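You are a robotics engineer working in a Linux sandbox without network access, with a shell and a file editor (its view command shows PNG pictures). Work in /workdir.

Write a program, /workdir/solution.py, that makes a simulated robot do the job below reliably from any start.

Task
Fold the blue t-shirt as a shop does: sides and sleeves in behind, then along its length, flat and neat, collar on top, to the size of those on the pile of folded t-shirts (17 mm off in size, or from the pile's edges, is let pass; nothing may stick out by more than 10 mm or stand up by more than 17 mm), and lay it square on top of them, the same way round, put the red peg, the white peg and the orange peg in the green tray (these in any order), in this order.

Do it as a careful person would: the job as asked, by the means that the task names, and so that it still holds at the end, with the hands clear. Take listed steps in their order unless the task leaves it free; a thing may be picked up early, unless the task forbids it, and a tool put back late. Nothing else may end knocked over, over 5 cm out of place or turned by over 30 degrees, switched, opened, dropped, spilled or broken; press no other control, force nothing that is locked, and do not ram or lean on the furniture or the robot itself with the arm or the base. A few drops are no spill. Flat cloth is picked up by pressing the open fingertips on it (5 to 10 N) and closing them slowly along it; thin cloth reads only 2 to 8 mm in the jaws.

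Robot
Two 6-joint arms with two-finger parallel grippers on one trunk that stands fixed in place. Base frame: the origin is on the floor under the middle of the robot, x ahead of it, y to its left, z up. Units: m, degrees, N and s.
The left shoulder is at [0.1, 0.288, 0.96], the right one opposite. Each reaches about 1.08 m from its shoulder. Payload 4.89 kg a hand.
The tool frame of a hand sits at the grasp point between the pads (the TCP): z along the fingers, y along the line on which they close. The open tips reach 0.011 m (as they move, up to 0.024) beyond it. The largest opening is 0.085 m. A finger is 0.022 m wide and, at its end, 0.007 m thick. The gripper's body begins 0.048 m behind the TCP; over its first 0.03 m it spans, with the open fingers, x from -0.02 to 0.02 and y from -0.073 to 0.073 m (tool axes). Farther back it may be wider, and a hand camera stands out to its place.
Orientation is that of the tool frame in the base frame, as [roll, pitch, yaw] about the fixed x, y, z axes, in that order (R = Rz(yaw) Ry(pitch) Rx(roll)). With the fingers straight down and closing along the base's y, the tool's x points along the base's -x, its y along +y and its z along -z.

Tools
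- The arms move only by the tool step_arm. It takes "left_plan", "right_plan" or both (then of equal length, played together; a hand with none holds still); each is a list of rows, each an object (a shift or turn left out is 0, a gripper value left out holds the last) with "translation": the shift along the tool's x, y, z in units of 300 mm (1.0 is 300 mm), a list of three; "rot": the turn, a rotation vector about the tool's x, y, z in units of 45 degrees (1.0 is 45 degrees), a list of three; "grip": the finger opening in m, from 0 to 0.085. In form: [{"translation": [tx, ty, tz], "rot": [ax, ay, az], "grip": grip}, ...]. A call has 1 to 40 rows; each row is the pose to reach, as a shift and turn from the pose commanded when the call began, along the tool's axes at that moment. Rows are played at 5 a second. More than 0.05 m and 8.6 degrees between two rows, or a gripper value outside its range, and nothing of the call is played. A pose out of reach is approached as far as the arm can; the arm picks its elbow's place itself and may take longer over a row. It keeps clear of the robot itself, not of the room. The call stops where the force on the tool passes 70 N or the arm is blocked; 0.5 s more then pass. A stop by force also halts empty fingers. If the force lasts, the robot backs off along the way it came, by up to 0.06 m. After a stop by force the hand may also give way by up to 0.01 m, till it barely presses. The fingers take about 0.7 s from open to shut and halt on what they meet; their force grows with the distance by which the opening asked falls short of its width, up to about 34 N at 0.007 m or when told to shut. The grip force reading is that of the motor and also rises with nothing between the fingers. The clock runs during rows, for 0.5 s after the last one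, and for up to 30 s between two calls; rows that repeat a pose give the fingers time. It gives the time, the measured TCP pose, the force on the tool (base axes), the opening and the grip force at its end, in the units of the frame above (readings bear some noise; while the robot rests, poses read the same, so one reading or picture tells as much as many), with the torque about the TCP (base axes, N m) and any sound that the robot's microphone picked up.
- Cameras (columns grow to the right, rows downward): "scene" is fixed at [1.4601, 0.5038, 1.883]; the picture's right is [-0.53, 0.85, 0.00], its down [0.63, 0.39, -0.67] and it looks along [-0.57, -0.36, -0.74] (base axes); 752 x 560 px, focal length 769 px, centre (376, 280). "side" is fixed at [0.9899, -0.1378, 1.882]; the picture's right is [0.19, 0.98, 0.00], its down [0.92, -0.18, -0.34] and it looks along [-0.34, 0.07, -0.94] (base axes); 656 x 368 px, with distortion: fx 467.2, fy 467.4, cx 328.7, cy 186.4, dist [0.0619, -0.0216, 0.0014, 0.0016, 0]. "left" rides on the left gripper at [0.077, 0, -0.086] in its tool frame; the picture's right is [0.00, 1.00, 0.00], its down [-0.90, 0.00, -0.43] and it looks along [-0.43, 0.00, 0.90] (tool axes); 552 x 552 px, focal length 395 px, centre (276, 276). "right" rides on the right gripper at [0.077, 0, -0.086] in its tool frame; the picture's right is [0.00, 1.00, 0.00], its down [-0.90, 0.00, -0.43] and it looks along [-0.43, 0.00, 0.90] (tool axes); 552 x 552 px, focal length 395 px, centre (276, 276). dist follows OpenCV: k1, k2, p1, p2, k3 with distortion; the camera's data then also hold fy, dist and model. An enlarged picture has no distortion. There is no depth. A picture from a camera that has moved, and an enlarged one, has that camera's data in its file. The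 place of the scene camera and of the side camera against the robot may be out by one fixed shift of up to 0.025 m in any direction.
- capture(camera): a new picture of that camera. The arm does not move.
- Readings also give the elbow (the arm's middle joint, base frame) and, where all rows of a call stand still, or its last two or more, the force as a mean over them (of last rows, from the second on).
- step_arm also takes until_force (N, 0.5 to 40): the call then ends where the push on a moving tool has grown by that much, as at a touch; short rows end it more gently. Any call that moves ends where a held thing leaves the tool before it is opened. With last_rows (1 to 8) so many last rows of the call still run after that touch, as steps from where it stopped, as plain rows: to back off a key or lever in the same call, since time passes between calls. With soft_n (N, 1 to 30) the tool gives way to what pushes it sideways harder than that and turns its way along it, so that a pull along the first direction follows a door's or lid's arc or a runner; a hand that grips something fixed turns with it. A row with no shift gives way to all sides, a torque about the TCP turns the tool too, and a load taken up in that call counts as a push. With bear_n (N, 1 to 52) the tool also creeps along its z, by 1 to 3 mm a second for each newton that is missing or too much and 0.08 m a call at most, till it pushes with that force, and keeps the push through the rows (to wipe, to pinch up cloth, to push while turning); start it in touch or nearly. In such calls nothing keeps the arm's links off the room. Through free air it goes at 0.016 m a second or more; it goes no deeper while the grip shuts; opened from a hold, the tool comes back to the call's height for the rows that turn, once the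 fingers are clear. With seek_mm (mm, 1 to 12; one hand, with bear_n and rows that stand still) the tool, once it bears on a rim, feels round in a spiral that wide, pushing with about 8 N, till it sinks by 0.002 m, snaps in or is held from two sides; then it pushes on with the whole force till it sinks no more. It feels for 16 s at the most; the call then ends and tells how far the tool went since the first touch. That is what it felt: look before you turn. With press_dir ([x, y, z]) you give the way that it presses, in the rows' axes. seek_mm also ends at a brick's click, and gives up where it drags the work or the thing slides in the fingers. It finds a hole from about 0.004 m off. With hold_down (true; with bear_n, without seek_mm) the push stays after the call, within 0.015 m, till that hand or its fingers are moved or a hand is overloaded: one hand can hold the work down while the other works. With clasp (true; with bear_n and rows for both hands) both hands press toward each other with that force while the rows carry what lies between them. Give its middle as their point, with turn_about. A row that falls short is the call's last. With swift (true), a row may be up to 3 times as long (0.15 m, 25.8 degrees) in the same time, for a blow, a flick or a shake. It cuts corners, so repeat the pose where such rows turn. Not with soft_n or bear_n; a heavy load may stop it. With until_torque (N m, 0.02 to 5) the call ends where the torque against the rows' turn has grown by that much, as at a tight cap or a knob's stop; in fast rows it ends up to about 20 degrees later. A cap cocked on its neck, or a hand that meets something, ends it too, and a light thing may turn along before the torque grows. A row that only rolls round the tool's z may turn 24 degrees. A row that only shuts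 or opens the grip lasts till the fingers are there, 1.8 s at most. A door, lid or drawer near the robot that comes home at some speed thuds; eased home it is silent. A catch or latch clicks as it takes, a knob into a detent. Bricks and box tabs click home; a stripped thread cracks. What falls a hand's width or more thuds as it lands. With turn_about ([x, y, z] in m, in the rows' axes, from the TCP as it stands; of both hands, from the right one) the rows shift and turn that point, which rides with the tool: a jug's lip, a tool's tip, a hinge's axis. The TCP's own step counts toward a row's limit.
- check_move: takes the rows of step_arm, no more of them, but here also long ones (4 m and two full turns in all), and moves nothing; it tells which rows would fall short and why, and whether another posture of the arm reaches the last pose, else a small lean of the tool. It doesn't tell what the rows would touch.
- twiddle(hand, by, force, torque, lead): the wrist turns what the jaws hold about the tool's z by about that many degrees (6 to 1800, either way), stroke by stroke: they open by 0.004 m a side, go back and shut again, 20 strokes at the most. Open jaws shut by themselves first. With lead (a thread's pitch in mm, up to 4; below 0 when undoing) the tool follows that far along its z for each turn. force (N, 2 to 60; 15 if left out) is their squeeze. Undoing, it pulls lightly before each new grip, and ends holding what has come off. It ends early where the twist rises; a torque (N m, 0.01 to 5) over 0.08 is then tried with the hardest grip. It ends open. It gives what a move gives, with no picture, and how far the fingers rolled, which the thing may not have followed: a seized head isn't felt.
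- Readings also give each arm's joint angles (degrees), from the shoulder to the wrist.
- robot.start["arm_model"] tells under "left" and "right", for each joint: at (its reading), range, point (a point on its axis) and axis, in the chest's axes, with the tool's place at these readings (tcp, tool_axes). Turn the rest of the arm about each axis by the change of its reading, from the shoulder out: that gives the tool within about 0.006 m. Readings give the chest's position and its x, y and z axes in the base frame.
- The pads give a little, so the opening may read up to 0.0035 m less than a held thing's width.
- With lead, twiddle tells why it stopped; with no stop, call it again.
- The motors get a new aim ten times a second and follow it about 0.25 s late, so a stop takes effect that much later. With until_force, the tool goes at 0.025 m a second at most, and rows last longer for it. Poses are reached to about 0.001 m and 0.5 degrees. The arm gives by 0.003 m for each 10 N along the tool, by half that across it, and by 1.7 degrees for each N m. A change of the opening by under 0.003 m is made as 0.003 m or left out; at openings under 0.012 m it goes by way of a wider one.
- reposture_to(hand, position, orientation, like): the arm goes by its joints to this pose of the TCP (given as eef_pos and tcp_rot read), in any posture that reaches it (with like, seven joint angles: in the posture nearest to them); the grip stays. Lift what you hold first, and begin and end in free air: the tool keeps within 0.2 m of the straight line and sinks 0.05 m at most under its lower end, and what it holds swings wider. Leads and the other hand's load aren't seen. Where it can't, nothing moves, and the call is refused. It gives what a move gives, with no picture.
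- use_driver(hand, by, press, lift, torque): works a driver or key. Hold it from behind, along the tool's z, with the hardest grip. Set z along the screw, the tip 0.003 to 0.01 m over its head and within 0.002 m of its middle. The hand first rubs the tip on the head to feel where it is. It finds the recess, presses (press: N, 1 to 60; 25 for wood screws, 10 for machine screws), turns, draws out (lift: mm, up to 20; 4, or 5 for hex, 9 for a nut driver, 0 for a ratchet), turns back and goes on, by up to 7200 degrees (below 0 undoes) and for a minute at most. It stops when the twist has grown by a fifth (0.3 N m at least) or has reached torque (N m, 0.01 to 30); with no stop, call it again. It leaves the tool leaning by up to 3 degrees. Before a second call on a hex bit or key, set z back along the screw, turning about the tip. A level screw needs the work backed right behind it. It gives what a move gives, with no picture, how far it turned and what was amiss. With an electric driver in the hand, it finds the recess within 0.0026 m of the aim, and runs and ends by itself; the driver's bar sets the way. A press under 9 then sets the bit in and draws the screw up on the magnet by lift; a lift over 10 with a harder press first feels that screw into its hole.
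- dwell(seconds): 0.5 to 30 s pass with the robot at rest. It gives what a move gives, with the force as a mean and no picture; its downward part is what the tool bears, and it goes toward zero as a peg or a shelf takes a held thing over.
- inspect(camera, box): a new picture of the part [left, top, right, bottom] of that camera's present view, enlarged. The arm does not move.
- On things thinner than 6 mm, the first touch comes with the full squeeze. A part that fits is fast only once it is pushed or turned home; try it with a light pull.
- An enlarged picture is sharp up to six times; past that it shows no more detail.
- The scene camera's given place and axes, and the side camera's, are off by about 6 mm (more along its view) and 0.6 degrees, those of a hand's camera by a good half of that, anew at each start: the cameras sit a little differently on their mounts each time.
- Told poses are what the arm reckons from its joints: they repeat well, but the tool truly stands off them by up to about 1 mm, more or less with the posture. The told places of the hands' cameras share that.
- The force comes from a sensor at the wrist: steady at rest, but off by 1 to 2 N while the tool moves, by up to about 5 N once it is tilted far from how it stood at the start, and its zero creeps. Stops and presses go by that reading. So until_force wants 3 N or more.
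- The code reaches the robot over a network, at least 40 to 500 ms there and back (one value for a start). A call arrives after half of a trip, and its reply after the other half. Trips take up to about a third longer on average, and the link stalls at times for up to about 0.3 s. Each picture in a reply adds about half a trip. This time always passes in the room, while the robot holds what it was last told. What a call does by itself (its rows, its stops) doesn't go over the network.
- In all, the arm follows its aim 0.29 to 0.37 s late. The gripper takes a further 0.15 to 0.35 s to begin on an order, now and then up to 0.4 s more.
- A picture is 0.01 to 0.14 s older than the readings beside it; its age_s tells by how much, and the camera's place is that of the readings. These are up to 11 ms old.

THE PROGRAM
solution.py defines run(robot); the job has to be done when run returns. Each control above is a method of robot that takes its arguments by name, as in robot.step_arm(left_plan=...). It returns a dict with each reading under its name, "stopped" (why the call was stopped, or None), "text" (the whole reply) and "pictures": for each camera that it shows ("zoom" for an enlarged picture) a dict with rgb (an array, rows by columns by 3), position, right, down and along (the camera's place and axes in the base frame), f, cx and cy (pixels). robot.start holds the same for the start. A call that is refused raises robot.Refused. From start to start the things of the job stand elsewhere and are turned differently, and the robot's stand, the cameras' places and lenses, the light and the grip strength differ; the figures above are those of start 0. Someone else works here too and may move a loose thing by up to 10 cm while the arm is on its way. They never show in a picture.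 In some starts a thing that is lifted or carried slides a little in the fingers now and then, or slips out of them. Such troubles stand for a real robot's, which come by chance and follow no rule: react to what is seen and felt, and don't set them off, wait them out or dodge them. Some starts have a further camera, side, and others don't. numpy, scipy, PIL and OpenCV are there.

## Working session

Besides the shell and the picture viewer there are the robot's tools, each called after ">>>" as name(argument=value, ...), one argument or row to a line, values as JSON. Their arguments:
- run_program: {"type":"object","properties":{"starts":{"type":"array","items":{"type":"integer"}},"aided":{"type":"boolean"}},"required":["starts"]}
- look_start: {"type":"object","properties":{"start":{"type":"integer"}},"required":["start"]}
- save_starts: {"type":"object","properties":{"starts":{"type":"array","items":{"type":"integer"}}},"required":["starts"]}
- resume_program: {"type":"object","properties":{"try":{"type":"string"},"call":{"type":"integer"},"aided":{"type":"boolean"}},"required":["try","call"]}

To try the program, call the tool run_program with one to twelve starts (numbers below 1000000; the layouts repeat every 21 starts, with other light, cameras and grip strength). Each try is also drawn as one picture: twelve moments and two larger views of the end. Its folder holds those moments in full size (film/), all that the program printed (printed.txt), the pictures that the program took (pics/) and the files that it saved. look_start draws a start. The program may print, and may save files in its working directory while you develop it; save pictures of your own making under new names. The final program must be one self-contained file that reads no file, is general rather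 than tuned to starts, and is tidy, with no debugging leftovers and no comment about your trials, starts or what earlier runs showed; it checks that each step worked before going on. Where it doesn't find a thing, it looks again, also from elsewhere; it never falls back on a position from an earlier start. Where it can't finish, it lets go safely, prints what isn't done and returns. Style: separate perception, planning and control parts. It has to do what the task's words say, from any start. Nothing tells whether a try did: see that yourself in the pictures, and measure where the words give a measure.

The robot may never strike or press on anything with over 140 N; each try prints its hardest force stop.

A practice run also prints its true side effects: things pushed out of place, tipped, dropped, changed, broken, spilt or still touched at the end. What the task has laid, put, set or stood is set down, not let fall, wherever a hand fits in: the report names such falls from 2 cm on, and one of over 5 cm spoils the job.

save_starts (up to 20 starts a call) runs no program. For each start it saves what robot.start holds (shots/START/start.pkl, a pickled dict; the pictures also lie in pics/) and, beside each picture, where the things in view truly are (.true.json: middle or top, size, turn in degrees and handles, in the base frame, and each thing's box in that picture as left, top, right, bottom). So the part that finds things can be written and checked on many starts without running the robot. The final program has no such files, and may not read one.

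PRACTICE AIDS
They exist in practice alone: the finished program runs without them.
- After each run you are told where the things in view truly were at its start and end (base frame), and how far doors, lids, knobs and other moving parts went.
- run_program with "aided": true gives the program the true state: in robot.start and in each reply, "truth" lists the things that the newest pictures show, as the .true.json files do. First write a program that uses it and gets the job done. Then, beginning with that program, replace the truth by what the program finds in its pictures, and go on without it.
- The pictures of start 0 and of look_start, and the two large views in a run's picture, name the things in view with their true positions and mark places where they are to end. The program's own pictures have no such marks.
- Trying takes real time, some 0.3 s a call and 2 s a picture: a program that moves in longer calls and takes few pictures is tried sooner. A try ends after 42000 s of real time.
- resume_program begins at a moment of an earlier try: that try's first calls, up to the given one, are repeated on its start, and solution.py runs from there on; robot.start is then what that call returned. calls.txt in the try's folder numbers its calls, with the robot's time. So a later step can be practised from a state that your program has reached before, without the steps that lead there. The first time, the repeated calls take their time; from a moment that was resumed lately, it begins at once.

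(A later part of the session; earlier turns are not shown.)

```bash
cd /workdir/dev; cat a_geo.py b_see.py c_arm.py z_dev.py
```

```text
"""Folds a t-shirt onto a pile of folded ones and puts three pegs into a tray."""
import cv2
import numpy as np
from scipy import ndimage, optimize
from scipy.spatial.transform import Rotation

# ---------------------------------------------------------------------------
# Geometry and arm model
#
# A pose is [x, y, z, yaw, lean_x, lean_y], placed at the ends of the pads.  At
# yaw 0 and no lean the fingers point down and close along y, with the camera
# towards the robot.  The lean is the level direction in which the fingers are
# swung, times the angle.
# ---------------------------------------------------------------------------

HANDS = ("left", "right")
OTHER = {"left": "right", "right": "left"}
SIDE = {"left": 1, "right": -1}
SHOULDER = {hand: np.array([0.06, 0.42 * SIDE[hand], 0.96]) for hand in HANDS}
PAD_END = 0.02
WRIST_OFFSET, WRIST_LINK, TOOL_LENGTH, ARM_LENGTH = 0.134, 0.1, 0.242 + PAD_END, 0.812
CAMERA_PLACE = np.array([0.077, 0.0, -0.086 - PAD_END])
CAMERA_PITCH = 25.5
DOWN = np.diag([-1.0, 1.0, -1.0])


def wrap(angle, period=360):
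    return (angle + period / 2) % period - period / 2


def unit(angle):
    return np.array([np.cos(np.radians(angle)), np.sin(np.radians(angle))])


def heading(vector):
    return np.degrees(np.arctan2(vector[1], vector[0]))


def norm(vector):
    return float(np.linalg.norm(vector))


def turned(vector):
    """The rotation matrix of a rotation vector in degrees."""
    return cv2.Rodrigues(np.radians(np.asarray(vector, float)))[0]


def angle_between(first, second):
    return np.degrees(np.arccos(np.clip((np.sum(first * second) - 1) / 2, -1, 1)))


def pose(xy, z, yaw, lean=(0, 0)):
    return np.array([xy[0], xy[1], z, yaw, lean[0], lean[1]], float)


def shifted(q, xy=(0, 0), z=0.0):
    return q + pose(xy, z, 0)


def axes(q):
    return turned([q[5], -q[4], 0]) @ turned([0, 0, q[3]]) @ DOWN


def tcp(q):
    return q[:3] - PAD_END * axes(q)[:, 2]


def pose_from_axes(place, matrix, yaw_near):
    fingers = matrix[:, 2]
    lean = np.degrees(np.arccos(np.clip(-fingers[2], -1, 1))) * unit(heading(fingers))
    upright = turned([-lean[1], lean[0], 0]) @ matrix @ DOWN
    return pose(place, place[2], yaw_near + wrap(heading(upright[:, 0]) - yaw_near), lean)


def outward(hand, point):
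    return heading(np.asarray(point[:2]) - SHOULDER[hand][:2])


def reachable(hand, q, margin=0.0):
    matrix = axes(q)
    wrist = q[:3] - TOOL_LENGTH * matrix[:, 2] - SHOULDER[hand]
    offset = -SIDE[hand] * WRIST_OFFSET
    pan = np.arctan2(wrist[1], wrist[0]) - np.arcsin(np.clip(offset / norm(wrist[:2]), -1, 1))
    normal = np.array([-np.sin(pan), np.cos(pan), 0])
    link = np.cross(matrix[:, 2], normal)
    bend = norm(link)
    link /= bend
    roll = np.degrees(np.arctan2(matrix[:, 1] @ link, -matrix[:, 0] @ link))
    stretch = norm(wrist - WRIST_LINK * link - offset * normal)
    return 0.25 < stretch < ARM_LENGTH - margin and abs(roll) < 172 and bend > 0.34


def within_reach(hand, q):
    """The pose, leant outward as far as the arm needs to get there, or else drawn in."""
    away = unit(outward(hand, q))
    needed = 70 * away - q[4:]

    def eased(share):
        return q + pose(-0.2 * max(share - 1, 0) * away, 0, 0, min(share, 1) * needed)

    if reachable(hand, q):
        return q
    low, high = 0.0, next((share for share in np.arange(0.1, 2, 0.1) if reachable(hand, eased(share))), 0.0)
    for _ in range(5):
        middle = (low + high) / 2
        low, high = (low, middle) if reachable(hand, eased(middle)) else (middle, high)
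    return eased(high)


def tip_length(opening):
    """How far the fingertips reach beyond the TCP."""
    return np.interp(opening, [0, 0.012, 0.025, 0.04, 0.055, 0.07, 0.085],
                     [0.0237, 0.0242, 0.0237, 0.0223, 0.0198, 0.0159, 0.0108])


def tips_at(xy, z, yaw, lean=(0, 0), opening=0.0):
    """The pose with the middle of the fingertips over xy and their lowest edge at z."""
    q = pose(xy, z, yaw, lean)
    matrix = axes(q)
    q[:3] -= (tip_length(opening) - PAD_END) * matrix[:, 2]
    q[2] += 0.011 * abs(matrix[2, 0]) + (opening / 2 + 0.007) * abs(matrix[2, 1])
    return q


def look_pose(hand, target, distance, yaw, slant=0):
    """The pose from which the hand's camera sees the target as steeply as the arm allows."""
    away = unit(outward(hand, target))
    for angle in range(slant, 60, 2):
        swing = turned(angle * np.array([away[1], -away[0], 0]))
        matrix = swing @ axes(pose((0, 0), 0, yaw, -CAMERA_PITCH * unit(yaw)))
        place = np.asarray(target) + distance * swing[:, 2] - matrix @ CAMERA_PLACE
        q = pose_from_axes(place, matrix, yaw)
        if reachable(hand, q, 0.01):
            break
    return q


# ---------------------------------------------------------------------------
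# Perception
# ---------------------------------------------------------------------------

class View:
    """A hand camera's picture with its place in the base frame."""

    def __init__(self, picture):
        self.rgb = picture["rgb"]
        self.place = np.array(picture["position"])
        self.axes = np.array([picture["right"], picture["down"], picture["along"]])
        self.focal = picture["f"]
        self.centre = np.array([picture["cx"], picture["cy"]])

    def project(self, points):
        local = (np.asarray(points) - self.place) @ self.axes.T
        return self.centre + self.focal * local[..., :2] / np.maximum(local[..., 2:], 1e-6)

    def rays(self, pixels):
        flat = (np.asarray(pixels, float) - self.centre) / self.focal
        return np.concatenate([flat, np.ones_like(flat[..., :1])], -1) @ self.axes

    def on_plane(self, pixels, z):
        rays = self.rays(pixels)
        return (self.place + rays * (z - self.place[2]) / rays[..., 2:])[..., :2]

    def clear(self):
        """The pixels that the open fingers leave free."""
        rows, columns = np.indices(self.rgb.shape[:2])
        across = np.abs(columns - self.centre[0]) / self.focal
        down = (rows - self.centre[1]) / self.focal
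        return ~((across > 0.32) & (down > 0.16))


class Plan:
    """A view redrawn from above on a level plane; rows run along x, columns along y."""

    def __init__(self, view, centre, z, half=0.36, step=0.002):
        self.view, self.z, self.step = view, z, step
        self.corner = np.asarray(centre[:2]) - half
        count = int(2 * half / step)
        self.xy = self.corner + step * np.moveaxis(np.indices((count, count)), 0, -1)
        pixels = view.project(np.dstack([self.xy, np.full((count, count), z)])).astype(np.float32)
        self.rgb = cv2.remap(view.rgb, pixels, None, cv2.INTER_LINEAR)
        self.seen = cv2.remap(view.clear().astype(np.uint8), pixels, None, cv2.INTER_NEAREST) > 0

    def sample(self, layer, points):
        cells = (np.asarray(points) - self.corner) / self.step
        return ndimage.map_coordinates(layer.astype(np.float32), np.moveaxis(cells, -1, 0), order=1, mode="nearest")

    def distance(self, mask):
        """Signed distance from the mask's outline, positive outside."""
        outside, inside = ndimage.distance_transform_edt(~mask), ndimage.distance_transform_edt(mask)
        return self.step * np.where(mask, 0.5 - inside, outside - 0.5)


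def channels(rgb):
    return np.moveaxis(cv2.GaussianBlur(rgb, (0, 0), 0.7).astype(np.float32), -1, 0)


def is_blue(rgb):
    red, green, blue = channels(rgb)
    return (blue > 1.25 * red + 4) & (blue > 1.03 * green + 2)


def largest(mask):
    labels, count = ndimage.label(mask)
    if count == 0:
        return mask
    return labels == 1 + np.argmax(np.bincount(labels.ravel())[1:])


def shirt_mask(plan):
    mask = ndimage.binary_opening(is_blue(plan.rgb) & plan.seen)
    return ndimage.binary_fill_holes(largest(mask))


def far_tip(plan, mask, direction):
    """The end of the cloth that reaches farthest that way, and the heading from it into the cloth."""
    points = plan.xy[mask]
    reach = points @ direction
    end = points[np.argmax(reach)]
    end = points[(reach > reach.max() - 0.004) & (np.linalg.norm(points - end, axis=1) < 0.015)].mean(0)
    near = points[np.linalg.norm(points - end, axis=1) < 0.035]
    return end, heading(near.mean(0) - end)


class Cut:
    """The outline of one half of the t-shirt as (across, down) from the middle of its top."""
    NECK = np.array([0.0, 0.015])
    COLLAR = np.array([0.055, 0.0])
    SHOULDER = np.array([0.132, 0.045])
    CUFF_TOP = np.array([0.245, 0.115])
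    CUFF_LOW = np.array([0.19, 0.195])
    ARMPIT = np.array([0.155, 0.178])
    HEM = np.array([0.155, 0.42])
    HEM_MIDDLE = np.array([0.0, 0.42])
    HALF = [NECK, COLLAR, SHOULDER, CUFF_TOP, CUFF_LOW, ARMPIT, HEM, HEM_MIDDLE]


def outline(corners, side=1, spacing=0.006):
    """Points along a part of the cut, with their outward normals; side -1 is the other half."""
    points, normals = [], []
    for start, end in zip(corners[:-1], corners[1:]):
        count = max(1, round(norm(end - start) / spacing))
        along = (end - start) / norm(end - start)
        points += [start + (end - start) * (k + 0.5) / count for k in range(count)]
        normals += [(along[1], -along[0])] * count
    return np.hstack([points, normals]) * [side, 1, side, 1]


class Frame:
    """Where the cut lies on the table: its origin, the heading of `down`, and the side of `across`."""

    def __init__(self, origin, angle, side):
        self.origin, self.angle, self.side = np.asarray(origin), angle, side
        self.down, self.across = unit(angle), side * unit(angle + 90)

    def place(self, points):
        return self.origin + np.asarray(points) @ np.array([self.across, self.down])

    def local(self, points):
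        return (np.asarray(points) - self.origin) @ np.array([self.across, self.down]).T


def fit_outline(plan, mask, model, sides=(1, -1), angles=range(0, 360, 4)):
    """The frame in which the model outline best follows the mask's, and the share of it that does."""
    coarse = cv2.GaussianBlur(mask.astype(np.float32), (0, 0), 2)[::2, ::2]
    step, middle = 2 * plan.step, model[:, :2].mean(0)
    radius = int(np.linalg.norm(model[:, :2] - middle, axis=1).max() / step) + 4
    best = (-np.inf, None)
    for side in sides:
        for angle in angles:
            frame = Frame((0, 0), angle, side)
            kernel = np.zeros((2 * radius + 1,) * 2, np.float32)
            for sign in (1, -1):
                cells = frame.place(model[:, :2] - middle - sign * 0.008 * model[:, 2:]) / step
                np.add.at(kernel, tuple(np.round(cells).astype(int).T + radius), sign)
            score = cv2.filter2D(coarse, -1, kernel, borderType=cv2.BORDER_CONSTANT)
            cell = np.array(np.unravel_index(np.argmax(score), score.shape))
            if score.max() > best[0]:
                best = (score.max(), Frame(plan.corner + step * cell - frame.place(middle), angle, side))
    frame, distance = best[1], plan.distance(mask)

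    def misses(x):
        return plan.sample(distance, Frame(x[:2], x[2], frame.side).place(model[:, :2]))

    x = optimize.least_squares(misses, [*frame.origin, frame.angle], loss="cauchy", f_scale=0.004,
                               x_scale=[0.01, 0.01, 3], diff_step=1e-3).x
    return Frame(x[:2], x[2], frame.side), float(np.mean(np.abs(misses(x)) < 0.008))


def diagonal_model():
    """What shows of a shirt laid down by a cuff and the opposite hem corner."""
    return np.vstack([outline(Cut.HALF[:6] + [(Cut.ARMPIT + Cut.HEM) / 2]), outline(Cut.HALF[:3], -1)])


def open_model():
    """What shows of a shirt laid down by one side."""
    return np.vstack([outline(Cut.HALF), outline(Cut.HALF[:3], -1), outline(Cut.HALF[-2:], -1)])


# ---------------------------------------------------------------------------
# Control
# ---------------------------------------------------------------------------

OPEN = 0.085
CREEP, SLOW, STEADY, QUICK = (0.006, 2), (0.02, 5), (0.045, 8), (0.09, 20)


class Trouble(Exception):
    """A step did not work."""


class Arms:
    """Both arms, moved through waypoints."""

    def __init__(self, robot):
        self.robot, self.reply = robot, robot.start
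        self.q = {hand: self.measured(hand, outward(hand, robot.start[hand + "_eef_pos"])) for hand in HANDS}

    def measured(self, hand, yaw_near):
        matrix = Rotation.from_euler("xyz", self.reply[hand + "_tcp_rot"], degrees=True).as_matrix()
        return pose_from_axes(self.reply[hand + "_eef_pos"] + PAD_END * matrix[:, 2], matrix, yaw_near)

    def opening(self, hand):
        return self.reply[hand + "_gripper_width"]

    def force(self, hand):
        return np.array(self.reply[hand + "_wrist_force"])

    def look(self, hand):
        return View(self.robot.capture(camera=hand)["pictures"][hand])

    def play(self, poses, grip=None, **options):
        """Plays one pose a row for each hand; tells whether the rows ran to their end."""
        count = len(next(iter(poses.values())))
        for first in range(0, count, 40):
            plans = {}
            for hand, track in poses.items():
                start, matrix = tcp(self.q[hand]), axes(self.q[hand])
                plans[hand + "_plan"] = [
                    {"translation": (matrix.T @ (tcp(q) - start) / 0.3).tolist(),
                     "rot": (Rotation.from_matrix(matrix.T @ axes(q)).as_rotvec(degrees=True) / 45).tolist(),
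                     **({"grip": float(grip[hand])} if grip and hand in grip else {})}
                    for q in track[first:first + 40]]
            self.reply = self.robot.step_arm(**plans, **options)
            complete = not self.reply["stopped"]
            for hand, track in poses.items():
                goal = track[first:first + 40][-1]
                now = self.measured(hand, (goal[3] + self.q[hand][3]) / 2)
                complete &= norm(now[:3] - goal[:3]) < 0.02 and angle_between(axes(now), axes(goal)) < 6
            for hand, track in poses.items():
                goal = track[first:first + 40][-1]
                self.q[hand] = goal.copy() if complete and "bear_n" not in options else self.measured(hand, (goal[3] + self.q[hand][3]) / 2)
            if not complete:
                return False
        return True

    def move(self, ways, pace=QUICK, grip=None, gentle=False, rest=0, **options):
        """Moves each named hand through its waypoints, all in step."""
        tracks, cost = {}, 1e-4
        for hand, way in ways.items():
            corners = np.vstack([self.q[hand], way])
            where = np.linspace(0, len(corners) - 1, 10 * len(corners) - 9)
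            dense = np.stack([np.interp(where, np.arange(len(corners)), column) for column in corners.T], 1)
            track = np.array([dense[0]] + [within_reach(hand, q) for q in dense[1:]])
            matrices = [axes(q) for q in track]
            turns = [angle_between(*pair) for pair in zip(matrices[:-1], matrices[1:])]
            steps = np.linalg.norm(np.diff([tcp(q) for q in track], axis=0), axis=1)
            tracks[hand], cost = track, np.maximum(cost, np.maximum(steps / pace[0], np.array(turns) / pace[1]))
        progress = np.r_[0, np.cumsum(cost)]
        count = int(np.ceil(progress[-1] * (1.7 if gentle else 1)))
        share = np.arange(1, count + 1) / count
        if gentle:
            share -= 0.7 * np.sin(2 * np.pi * share) / (2 * np.pi)
        share = np.r_[share, np.ones(rest)] * progress[-1]
        poses = {hand: np.stack([np.interp(share, progress, column) for column in track.T], 1)
                 for hand, track in tracks.items()}
        if pace[0] > STEADY[0]:
            options["swift"] = True
        return self.play(poses, grip, **options)

    def grip(self, openings):
        self.play({hand: [self.q[hand]] for hand in openings}, openings)


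import time, json
np.set_printoptions(precision=3,suppress=True,linewidth=200)
_log=None
def log(*a):
    global _log
    if _log is None: _log=open('log.txt','w')
    print(*a,file=_log,flush=True)
class Spy:
    """logs calls and saves pictures (development only)"""
    def __init__(s,r):
        s.r=r; s.start=r.start; s.n=0; s.t0=time.time(); s.clock=r.start['clock']; s.Refused=r.Refused; s.tag='v'
        s.truth={t['name']:t for t in r.start.get('truth',[])}
    def step_arm(s,**kw):
        t=time.time(); r=s.r.step_arm(**kw); s.n+=1
        txt=''
        for h in HANDS:
            if h+'_plan' in kw:
                n=len(kw[h+'_plan']); M=Rotation.from_euler("xyz",r[h+"_tcp_rot"],degrees=True).as_matrix(); q=pose_from_axes(r[h+'_eef_pos']+PAD_END*M[:,2],M,0)
                txt+=f" | {h[0]} {q[:3]} {np.round(q[3:]).astype(int)} F{np.round(r[h+'_wrist_force'],1)} w{r[h+'_gripper_width']}"
        log(f"#{s.n} t{r['clock']:.0f}+{r['clock']-s.clock:.1f} {n}r R{time.time()-s.t0:.0f}{txt} {(r['stopped'] or '')[:130]} {r.get('sound') or ''}")
        s.clock=r['clock']; return r
    def capture(s,camera):
        r=s.r.capture(camera=camera); s.n+=1
        s.truth.update({t['name']:t for t in r.get('truth',[])})
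        t=s.truth.get('blue t-shirt'); p=r['pictures'][camera]
        if t: log(f'#{s.n} PIC',camera,s.tag,'own',t['own_corners'],'neck',t['neck'],'top',t['top_z'])
        else: log(f'#{s.n} PIC',camera,s.tag)
        name=f'v{s.n:03d}_{s.tag}'
        cv2.imwrite(name+'.png',p['rgb'][...,::-1])
        json.dump({k:np.asarray(v).tolist() for k,v in p.items() if k!='rgb'}|{'truth':t,'all':r.get('truth')},open(name+'.json','w'))
        return r
    def __getattr__(s,k): return getattr(s.r,k)
def snap(a,tag,cam='scene'):
    a.robot.tag=tag; a.robot.capture(cam)
```

```bash
cd /workdir/dev; cat lib10.py e10.py
```

```text
TABLE=0.74
INWARD={'left':90,'right':-90}
def pinch_pose(hand,xy,close,yaw_near,z=TABLE,opening=0.04,least=0):
    """least: signed minimum lean along unit(yaw)"""
    for off in sorted(range(-45,46,5),key=abs):
        yaw=yaw_near+wrap(close+off-90-yaw_near,180)
        sign=np.sign(least) or np.sign(unit(yaw)@unit(outward(hand,xy)))
        for tilt in range(abs(least),(26 if sign>0 else 36)+1,2):
            q=tips_at(xy,z,yaw,sign*tilt*unit(yaw),opening)
            if reachable(hand,q,0.004) and reachable(hand,shifted(q,z=0.03),0.001):
                if off: log('  pinch off',hand,off)
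                return q
    raise Trouble(f'out of reach {hand} {xy}')
def descend(a,qs,opening):
    a.move({h:[np.r_[q[:2],max(TABLE+0.13,(q[2]+a.q[h][2])/2),q[3:]],np.r_[q[:2],max(TABLE+0.085,q[2]+0.05),q[3:]]] for h,q in qs.items()},grip={h:opening for h in qs})
    if not a.move({h:shifted(q,z=0.004) for h,q in qs.items()},SLOW,until_force=14): log('!! early touch')
def pinch(a,qs,press=0.001,opening=0.04):
    descend(a,qs,opening)
    a.play({h:[shifted(q,z=-press)] for h,q in qs.items()})
    a.grip({h:0 for h in qs})
def rest_pose(h,yc): return pose([0.5,yc+SIDE[h]*0.36],1.0,INWARD[h]*0.5)
def pair(x,yc,z,half,lean=(0,0)):
    return {h:pose([x,yc+SIDE[h]*half],z,INWARD[h],lean) for h in HANDS}
def through(*ps): return {h:[p[h] for p in ps] for h in HANDS}
def span(a): return norm(a.q['left'][:3]-a.q['right'][:3])
def stretch(a,most):
    d=a.q['left'][:2]-a.q['right'][:2]; d/=norm(d)
    a.move({h:shifted(a.q[h],d*SIDE[h]*most/2) for h in HANDS},(0.005,2),until_force=3); log('span',span(a)); return span(a)
def max_x(h,y,reach=1.06): return 0.06+np.sqrt(reach**2-(y-SHOULDER[h][1])**2)
def line(x,yc,z,half,lean):
    xs={h:min(x,max_x(h,yc+SIDE[h]*half)) for h in HANDS}; dy=np.sqrt(half**2-((xs['left']-xs['right'])/2)**2)
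    return {h:pose([xs[h],yc+SIDE[h]*dy],z,INWARD[h],lean) for h in HANDS}
def lay_near(a,yc,half,drop,end):
    a.move(through(line(end+drop+0.02,yc,TABLE+drop+0.03,half,(30,0))),gentle=True,rest=2)
    a.move(through(*[line(end+z+0.015,yc,TABLE+z,half,(30,0)) for z in np.linspace(drop,0.04,6)],line(end,yc,TABLE+0.016,half,(38,0))),(0.06,15),gentle=True)
def let_go(a,hands=HANDS,opening=0.028):
    a.play({h:[shifted(a.q[h],z=0.004)]*3 for h in hands},{h:opening for h in hands})
    a.move({h:shifted(a.q[h],-0.04*axes(a.q[h])[:2,2],0.03) for h in hands},STEADY)
def survey(a,xy,yc,tag,z=TABLE+0.005,dist=0.52):
    h='left' if xy[1]>0 else 'right'; g=OTHER[h]
    a.move({h:[shifted(a.q[h],z=0.12),look_pose(h,[xy[0],xy[1]+SIDE[h]*0.09*dist/0.52,TABLE],dist,INWARD[h])],g:[shifted(a.q[g],z=0.12),rest_pose(g,yc)]},grip={h:OPEN,g:OPEN})
    a.robot.tag=tag; plan=Plan(a.look(h),xy,z); return plan,shirt_mask(plan)
def ends(points):
    return dict(zip(HANDS,sorted(points,key=lambda p:-p[1])))
def local_corner(plan,mask,fr,near,direction):
    """extreme of the cloth near a point of the cut"""
    L=fr.local(plan.xy[mask]); L=L[np.linalg.norm(L-near,axis=1)<0.05]; r=L@direction
    return L[r>r.max()-0.003].mean(0)
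def rect_model(L,w=0.0945):
    hh=[Cut.NECK,Cut.COLLAR,np.array([w,0.022]),np.array([w,L]),np.array([0,L])]
    return np.vstack([outline(hh),outline(hh,-1)])
def edge_at(plan,mask,fr,axis,sign,at,width=0.012):
    L=fr.local(plan.xy[mask]); L=L[abs(L[:,1-axis]-at)<width]
    return sign*np.percentile(sign*L[:,axis],99)
def first_side(a,edge,yc,fr,plan,mask):
    s=np.sign(fr.across[0]); hem=edge_at(plan,mask,fr,1,1,s*0.09); side=s*edge_at(plan,mask,fr,0,s,hem-0.025)
    log('hem',hem,'side',side)
    pts=ends([fr.place([s*0.096,0.04]),fr.place([s*(side-0.058),hem-0.016])]); half=norm(pts['left']-pts['right'])/2
    pinch(a,{h:pinch_pose(h,pts[h],fr.angle+90,INWARD[h]) for h in HANDS})
    a.move({h:[shifted(a.q[h],[-0.05,0],0.15),pair(edge+0.22,yc,TABLE+0.39,half-0.008,(30,0))[h]] for h in HANDS},gentle=True)
    half=stretch(a,0.06)/2-0.004; snap(a,'hang1')
    lay_near(a,yc,half,0.33,edge+0.045); let_go(a)
def second_side(a,edge,yc):
    plan,mask=survey(a,[edge+0.18,yc],yc,'one')
    model=np.vstack([outline(Cut.HALF),outline(Cut.HALF[:2]+[np.array([0.09,0.02])],-1),outline([np.array([0.09,Cut.HEM[1]]),Cut.HEM_MIDDLE],-1)])
    fr,score=fit_outline(plan,mask,model); log('one fit',fr.origin,fr.angle,fr.side,score)
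    hem=edge_at(plan,mask,fr,1,1,0.12); near=[edge_at(plan,mask,fr,0,-1,v) for v in (0.06,0.15,0.25,hem-0.03)]; log('near edge',near,'hem',hem)
    k=np.polyfit([0.06,0.15,0.25,hem-0.03],near,1); fold=lambda v:np.polyval(k,v)+0.189
    corner=np.array([edge_at(plan,mask,fr,0,1,hem-0.025),hem]); cuff=(Cut.CUFF_TOP+Cut.CUFF_LOW)/2; axis=np.array([0.825,0.565])
    L=fr.local(plan.xy[mask])-cuff; L=L[abs(L@[axis[1],-axis[0]])<0.015]; cuff=cuff+axis*np.percentile(L@axis,99.5); log('corner',corner,'cuff',cuff)
    local={'cuff':cuff-0.014*axis,'hem':corner-[0.012,0.022]}; hand={n:h for n in local for h,p in ends([fr.place(p) for p in local.values()]).items() if norm(p-fr.place(local[n]))<1e-9}
    close={'cuff':heading(fr.place(axis)-fr.origin),'hem':fr.angle+90}
    qs={hand[n]:pinch_pose(hand[n],fr.place(p),close[n],INWARD[hand[n]],opening=0.035) for n,p in local.items()}
    pinch(a,qs,opening=0.035); ways={}
    for n,p in local.items():
        h=hand[n]; d=p[0]-fold(p[1]); way=[]; log(n,'d',d)
        twist=-2*wrap(close[n]-fr.angle-90,180)
        for t in (20,50,90,130,155,180):
            s=t/180; u=fold(p[1])+d*np.cos(np.radians(t))+0.012*s
            way.append(pose(fr.place([u,p[1]]),TABLE+0.006+0.016*s+0.85*d*np.sin(np.radians(t)),qs[h][3]+s*twist,qs[h][4:]*(1-s)+40*s*fr.across))
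        ways[h]=way
    a.move(ways,STEADY,gentle=True); let_go(a)
def strip_frame(a,edge,yc,tag,L=0.42,xy=None,dist=0.5,angles=range(0,360,4)):
    plan,mask=survey(a,xy or [edge+0.14,yc],yc,tag,TABLE+0.012,dist)
    fr,score=fit_outline(plan,mask,rect_model(L),(1,),angles); log(tag,'fit',fr.origin,fr.angle,score)
    hem=edge_at(plan,mask,fr,1,1,0,0.07)
    log('  length',hem,'edges',np.array([[edge_at(plan,mask,fr,0,s,v) for v in np.linspace(0.05,hem-0.025,5)] for s in (1,-1)]).tolist())
    return plan,mask,fr
def near_far(a,yc,fr,pts,z,opening):
    outer='left' if yc<0 else 'right'; pts=dict(zip((outer,OTHER[outer]),sorted(pts,key=lambda p:p[0])))
    return {h:pinch_pose(h,pts[h],fr.angle,0,z,opening,14 if h==outer else -14) for h in HANDS}
def hem_over(a,edge,yc):
    plan,mask,fr=strip_frame(a,edge,yc,'strip'); pts=[]
    for s in (1,-1):
        hem=edge_at(plan,mask,fr,1,1,s*0.07); side=edge_at(plan,mask,fr,0,s,hem-0.025); pts.append([side-s*0.024,hem-0.014])
    qs=near_far(a,yc,fr,[fr.place(p) for p in pts],TABLE+0.001,0.04); pinch(a,qs)
    half=(pts[0][0]-pts[1][0])/2; u={h:np.sign(fr.local(qs[h][:2])[0])*half for h in HANDS}; hem=pts[0][1]/2+pts[1][1]/2
    def at(v,z,l): return {h:pose(fr.place([u[h],v]),TABLE+z,qs[h][3],qs[h][4:]+l*fr.down) for h in HANDS}
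    top=hem-0.36+0.16   # where the collar will lie
    slide=0.17
    v0=slide+0.229
    a.move(through(at(hem+0.01,0.04,-10),at(v0+0.005,hem-0.229-0.005,0)),STEADY,gentle=True); snap(a,'hemhang')
    a.move(through(at(v0-0.09,0.125,15),at(slide+0.075,0.05,30),at(slide+0.055,0.03,35)),STEADY,gentle=True); let_go(a)
    return fr.place([0,slide+0.115]),fr.angle
def turn_over(a,edge,yc,c,angle):
    plan,mask,fr=strip_frame(a,edge,yc,'back',0.229,list(c),0.4,range(int(angle)-20,int(angle)+21,2))
    pts=[[edge_at(plan,mask,fr,0,s,0.05)-s*0.022,0.036] for s in (1,-1)]
    qs=near_far(a,yc,fr,[fr.place(p) for p in pts],TABLE+0.004,0.05); pinch(a,qs,opening=0.05)
    u={h:fr.local(qs[h][:2])[0] for h in HANDS}
    def at(v,z,l): return {h:pose(fr.place([u[h],v]),TABLE+z,qs[h][3],qs[h][4:]+l*fr.down) for h in HANDS}
    a.move(through(at(0.04,0.04,5),at(0.08,0.16,0),at(0.02,0.225,-10),at(-0.04,0.225,-15)),STEADY,gentle=True,rest=2); snap(a,'turnhang')
    a.move(through(at(-0.04,0.18,-15),at(0.1,0.05,-30),at(0.15,0.026,-35)),STEADY,gentle=True); let_go(a,opening=0.035)
    return fr.place([0,0.07]),fr.angle+180
def press_slide(a,h,fr,to,L,yaw,force=5,z=0.018):
    mid=np.array([0,L/2]); turn=wrap(to.angle-fr.angle); way=[]
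    for s in np.linspace(0,1,7):
        way.append(pinch_pose(h,fr.place(mid)*(1-s)+to.place(mid)*s,yaw+90+s*turn,yaw+s*turn,TABLE+z,0.08))
    descend(a,{h:way[0]},0.08)
    a.move({h:shifted(way[0],z=-z)},SLOW,until_force=3)
    a.move({h:[shifted(q,z=a.q[h][2]-way[0][2]) for q in way[1:]]},(0.02,6),gentle=False,bear_n=force)
    a.move({h:shifted(a.q[h],z=0.05)},STEADY)
def look_at(a,xy,tag,L,z=TABLE+0.012,h='right',dist=0.45,yaw=0,angles=range(0,360,4)):
    a.move({h:[shifted(a.q[h],z=0.08),look_pose(h,[*xy,z],dist,yaw)]},grip={h:OPEN})
    a.robot.tag=tag; plan=Plan(a.look(h),xy,z); mask=shirt_mask(plan)
    fr,score=fit_outline(plan,mask,rect_model(L),(1,),angles); log(tag,'fit',fr.origin,fr.angle,score); return plan,mask,fr
def onto_pile(a,edge,yc,c,angle,pile):
    plan,mask,fr=strip_frame(a,edge,yc,'packet',0.229,list(c),0.4,range(int(angle)-20,int(angle)+21,2))
    to=Frame(pile.place([-0.26,0]),pile.angle,1); turn=wrap(to.angle-fr.angle); h='right'
    a.move({'left':rest_pose('left',yc+0.1)})
    press_slide(a,h,fr,to,0.229,wrap(to.angle-90,180)*0+wrap(to.angle-180)+np.sign(turn)*90-turn)
    plan,mask,fr=look_at(a,to.place([0,0.11]),'beside',0.229,TABLE+0.02,dist=0.4,angles=range(150,220,3))
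    u=edge_at(plan,mask,fr,0,1,0.115)-0.014; p=fr.place([u,0.115]); q=pinch_pose(h,p,fr.angle+90,0,TABLE+0.003,0.05); pinch(a,{h:q},opening=0.05)
    d=pile.place([u,0.115])-p; e=pinch_pose(h,p+d,pile.angle+90,0,0.782+0.02,0.0)
    a.move({h:[shifted(q,0.05*d,0.085),shifted(q,0.4*d,0.085)]},SLOW); snap(a,'climb')
    a.move({h:[shifted(e,-0.4*d,0.012),e]},SLOW)
    a.grip({h:0.04}); a.move({h:shifted(e,z=0.04)},STEADY)
    look_at(a,pile.place([0,0.11]),'pile',0.229,0.8,dist=0.36,angles=range(130,230,3))
def run(robot):
    a=Arms(Spy(robot)); tx,ty=0.68,-0.79; edge=tx-0.1; yc=ty+0.415
    pile=Frame((0,0),187,1); pile.origin=np.array([0.896,-0.762])-pile.place([0,0.1145])
    plan,mask=survey(a,[edge+0.2,yc],yc,'side')
    fr,score=fit_outline(plan,mask,open_model()); log('open fit',fr.origin,fr.angle,fr.side,score)
    try:
        first_side(a,edge,yc,fr,plan,mask); second_side(a,edge,yc)
        c,angle=hem_over(a,edge,yc); c,angle=turn_over(a,edge,yc,c,angle); onto_pile(a,edge,yc,c,angle,pile)
    except Trouble as e: print(e)
```

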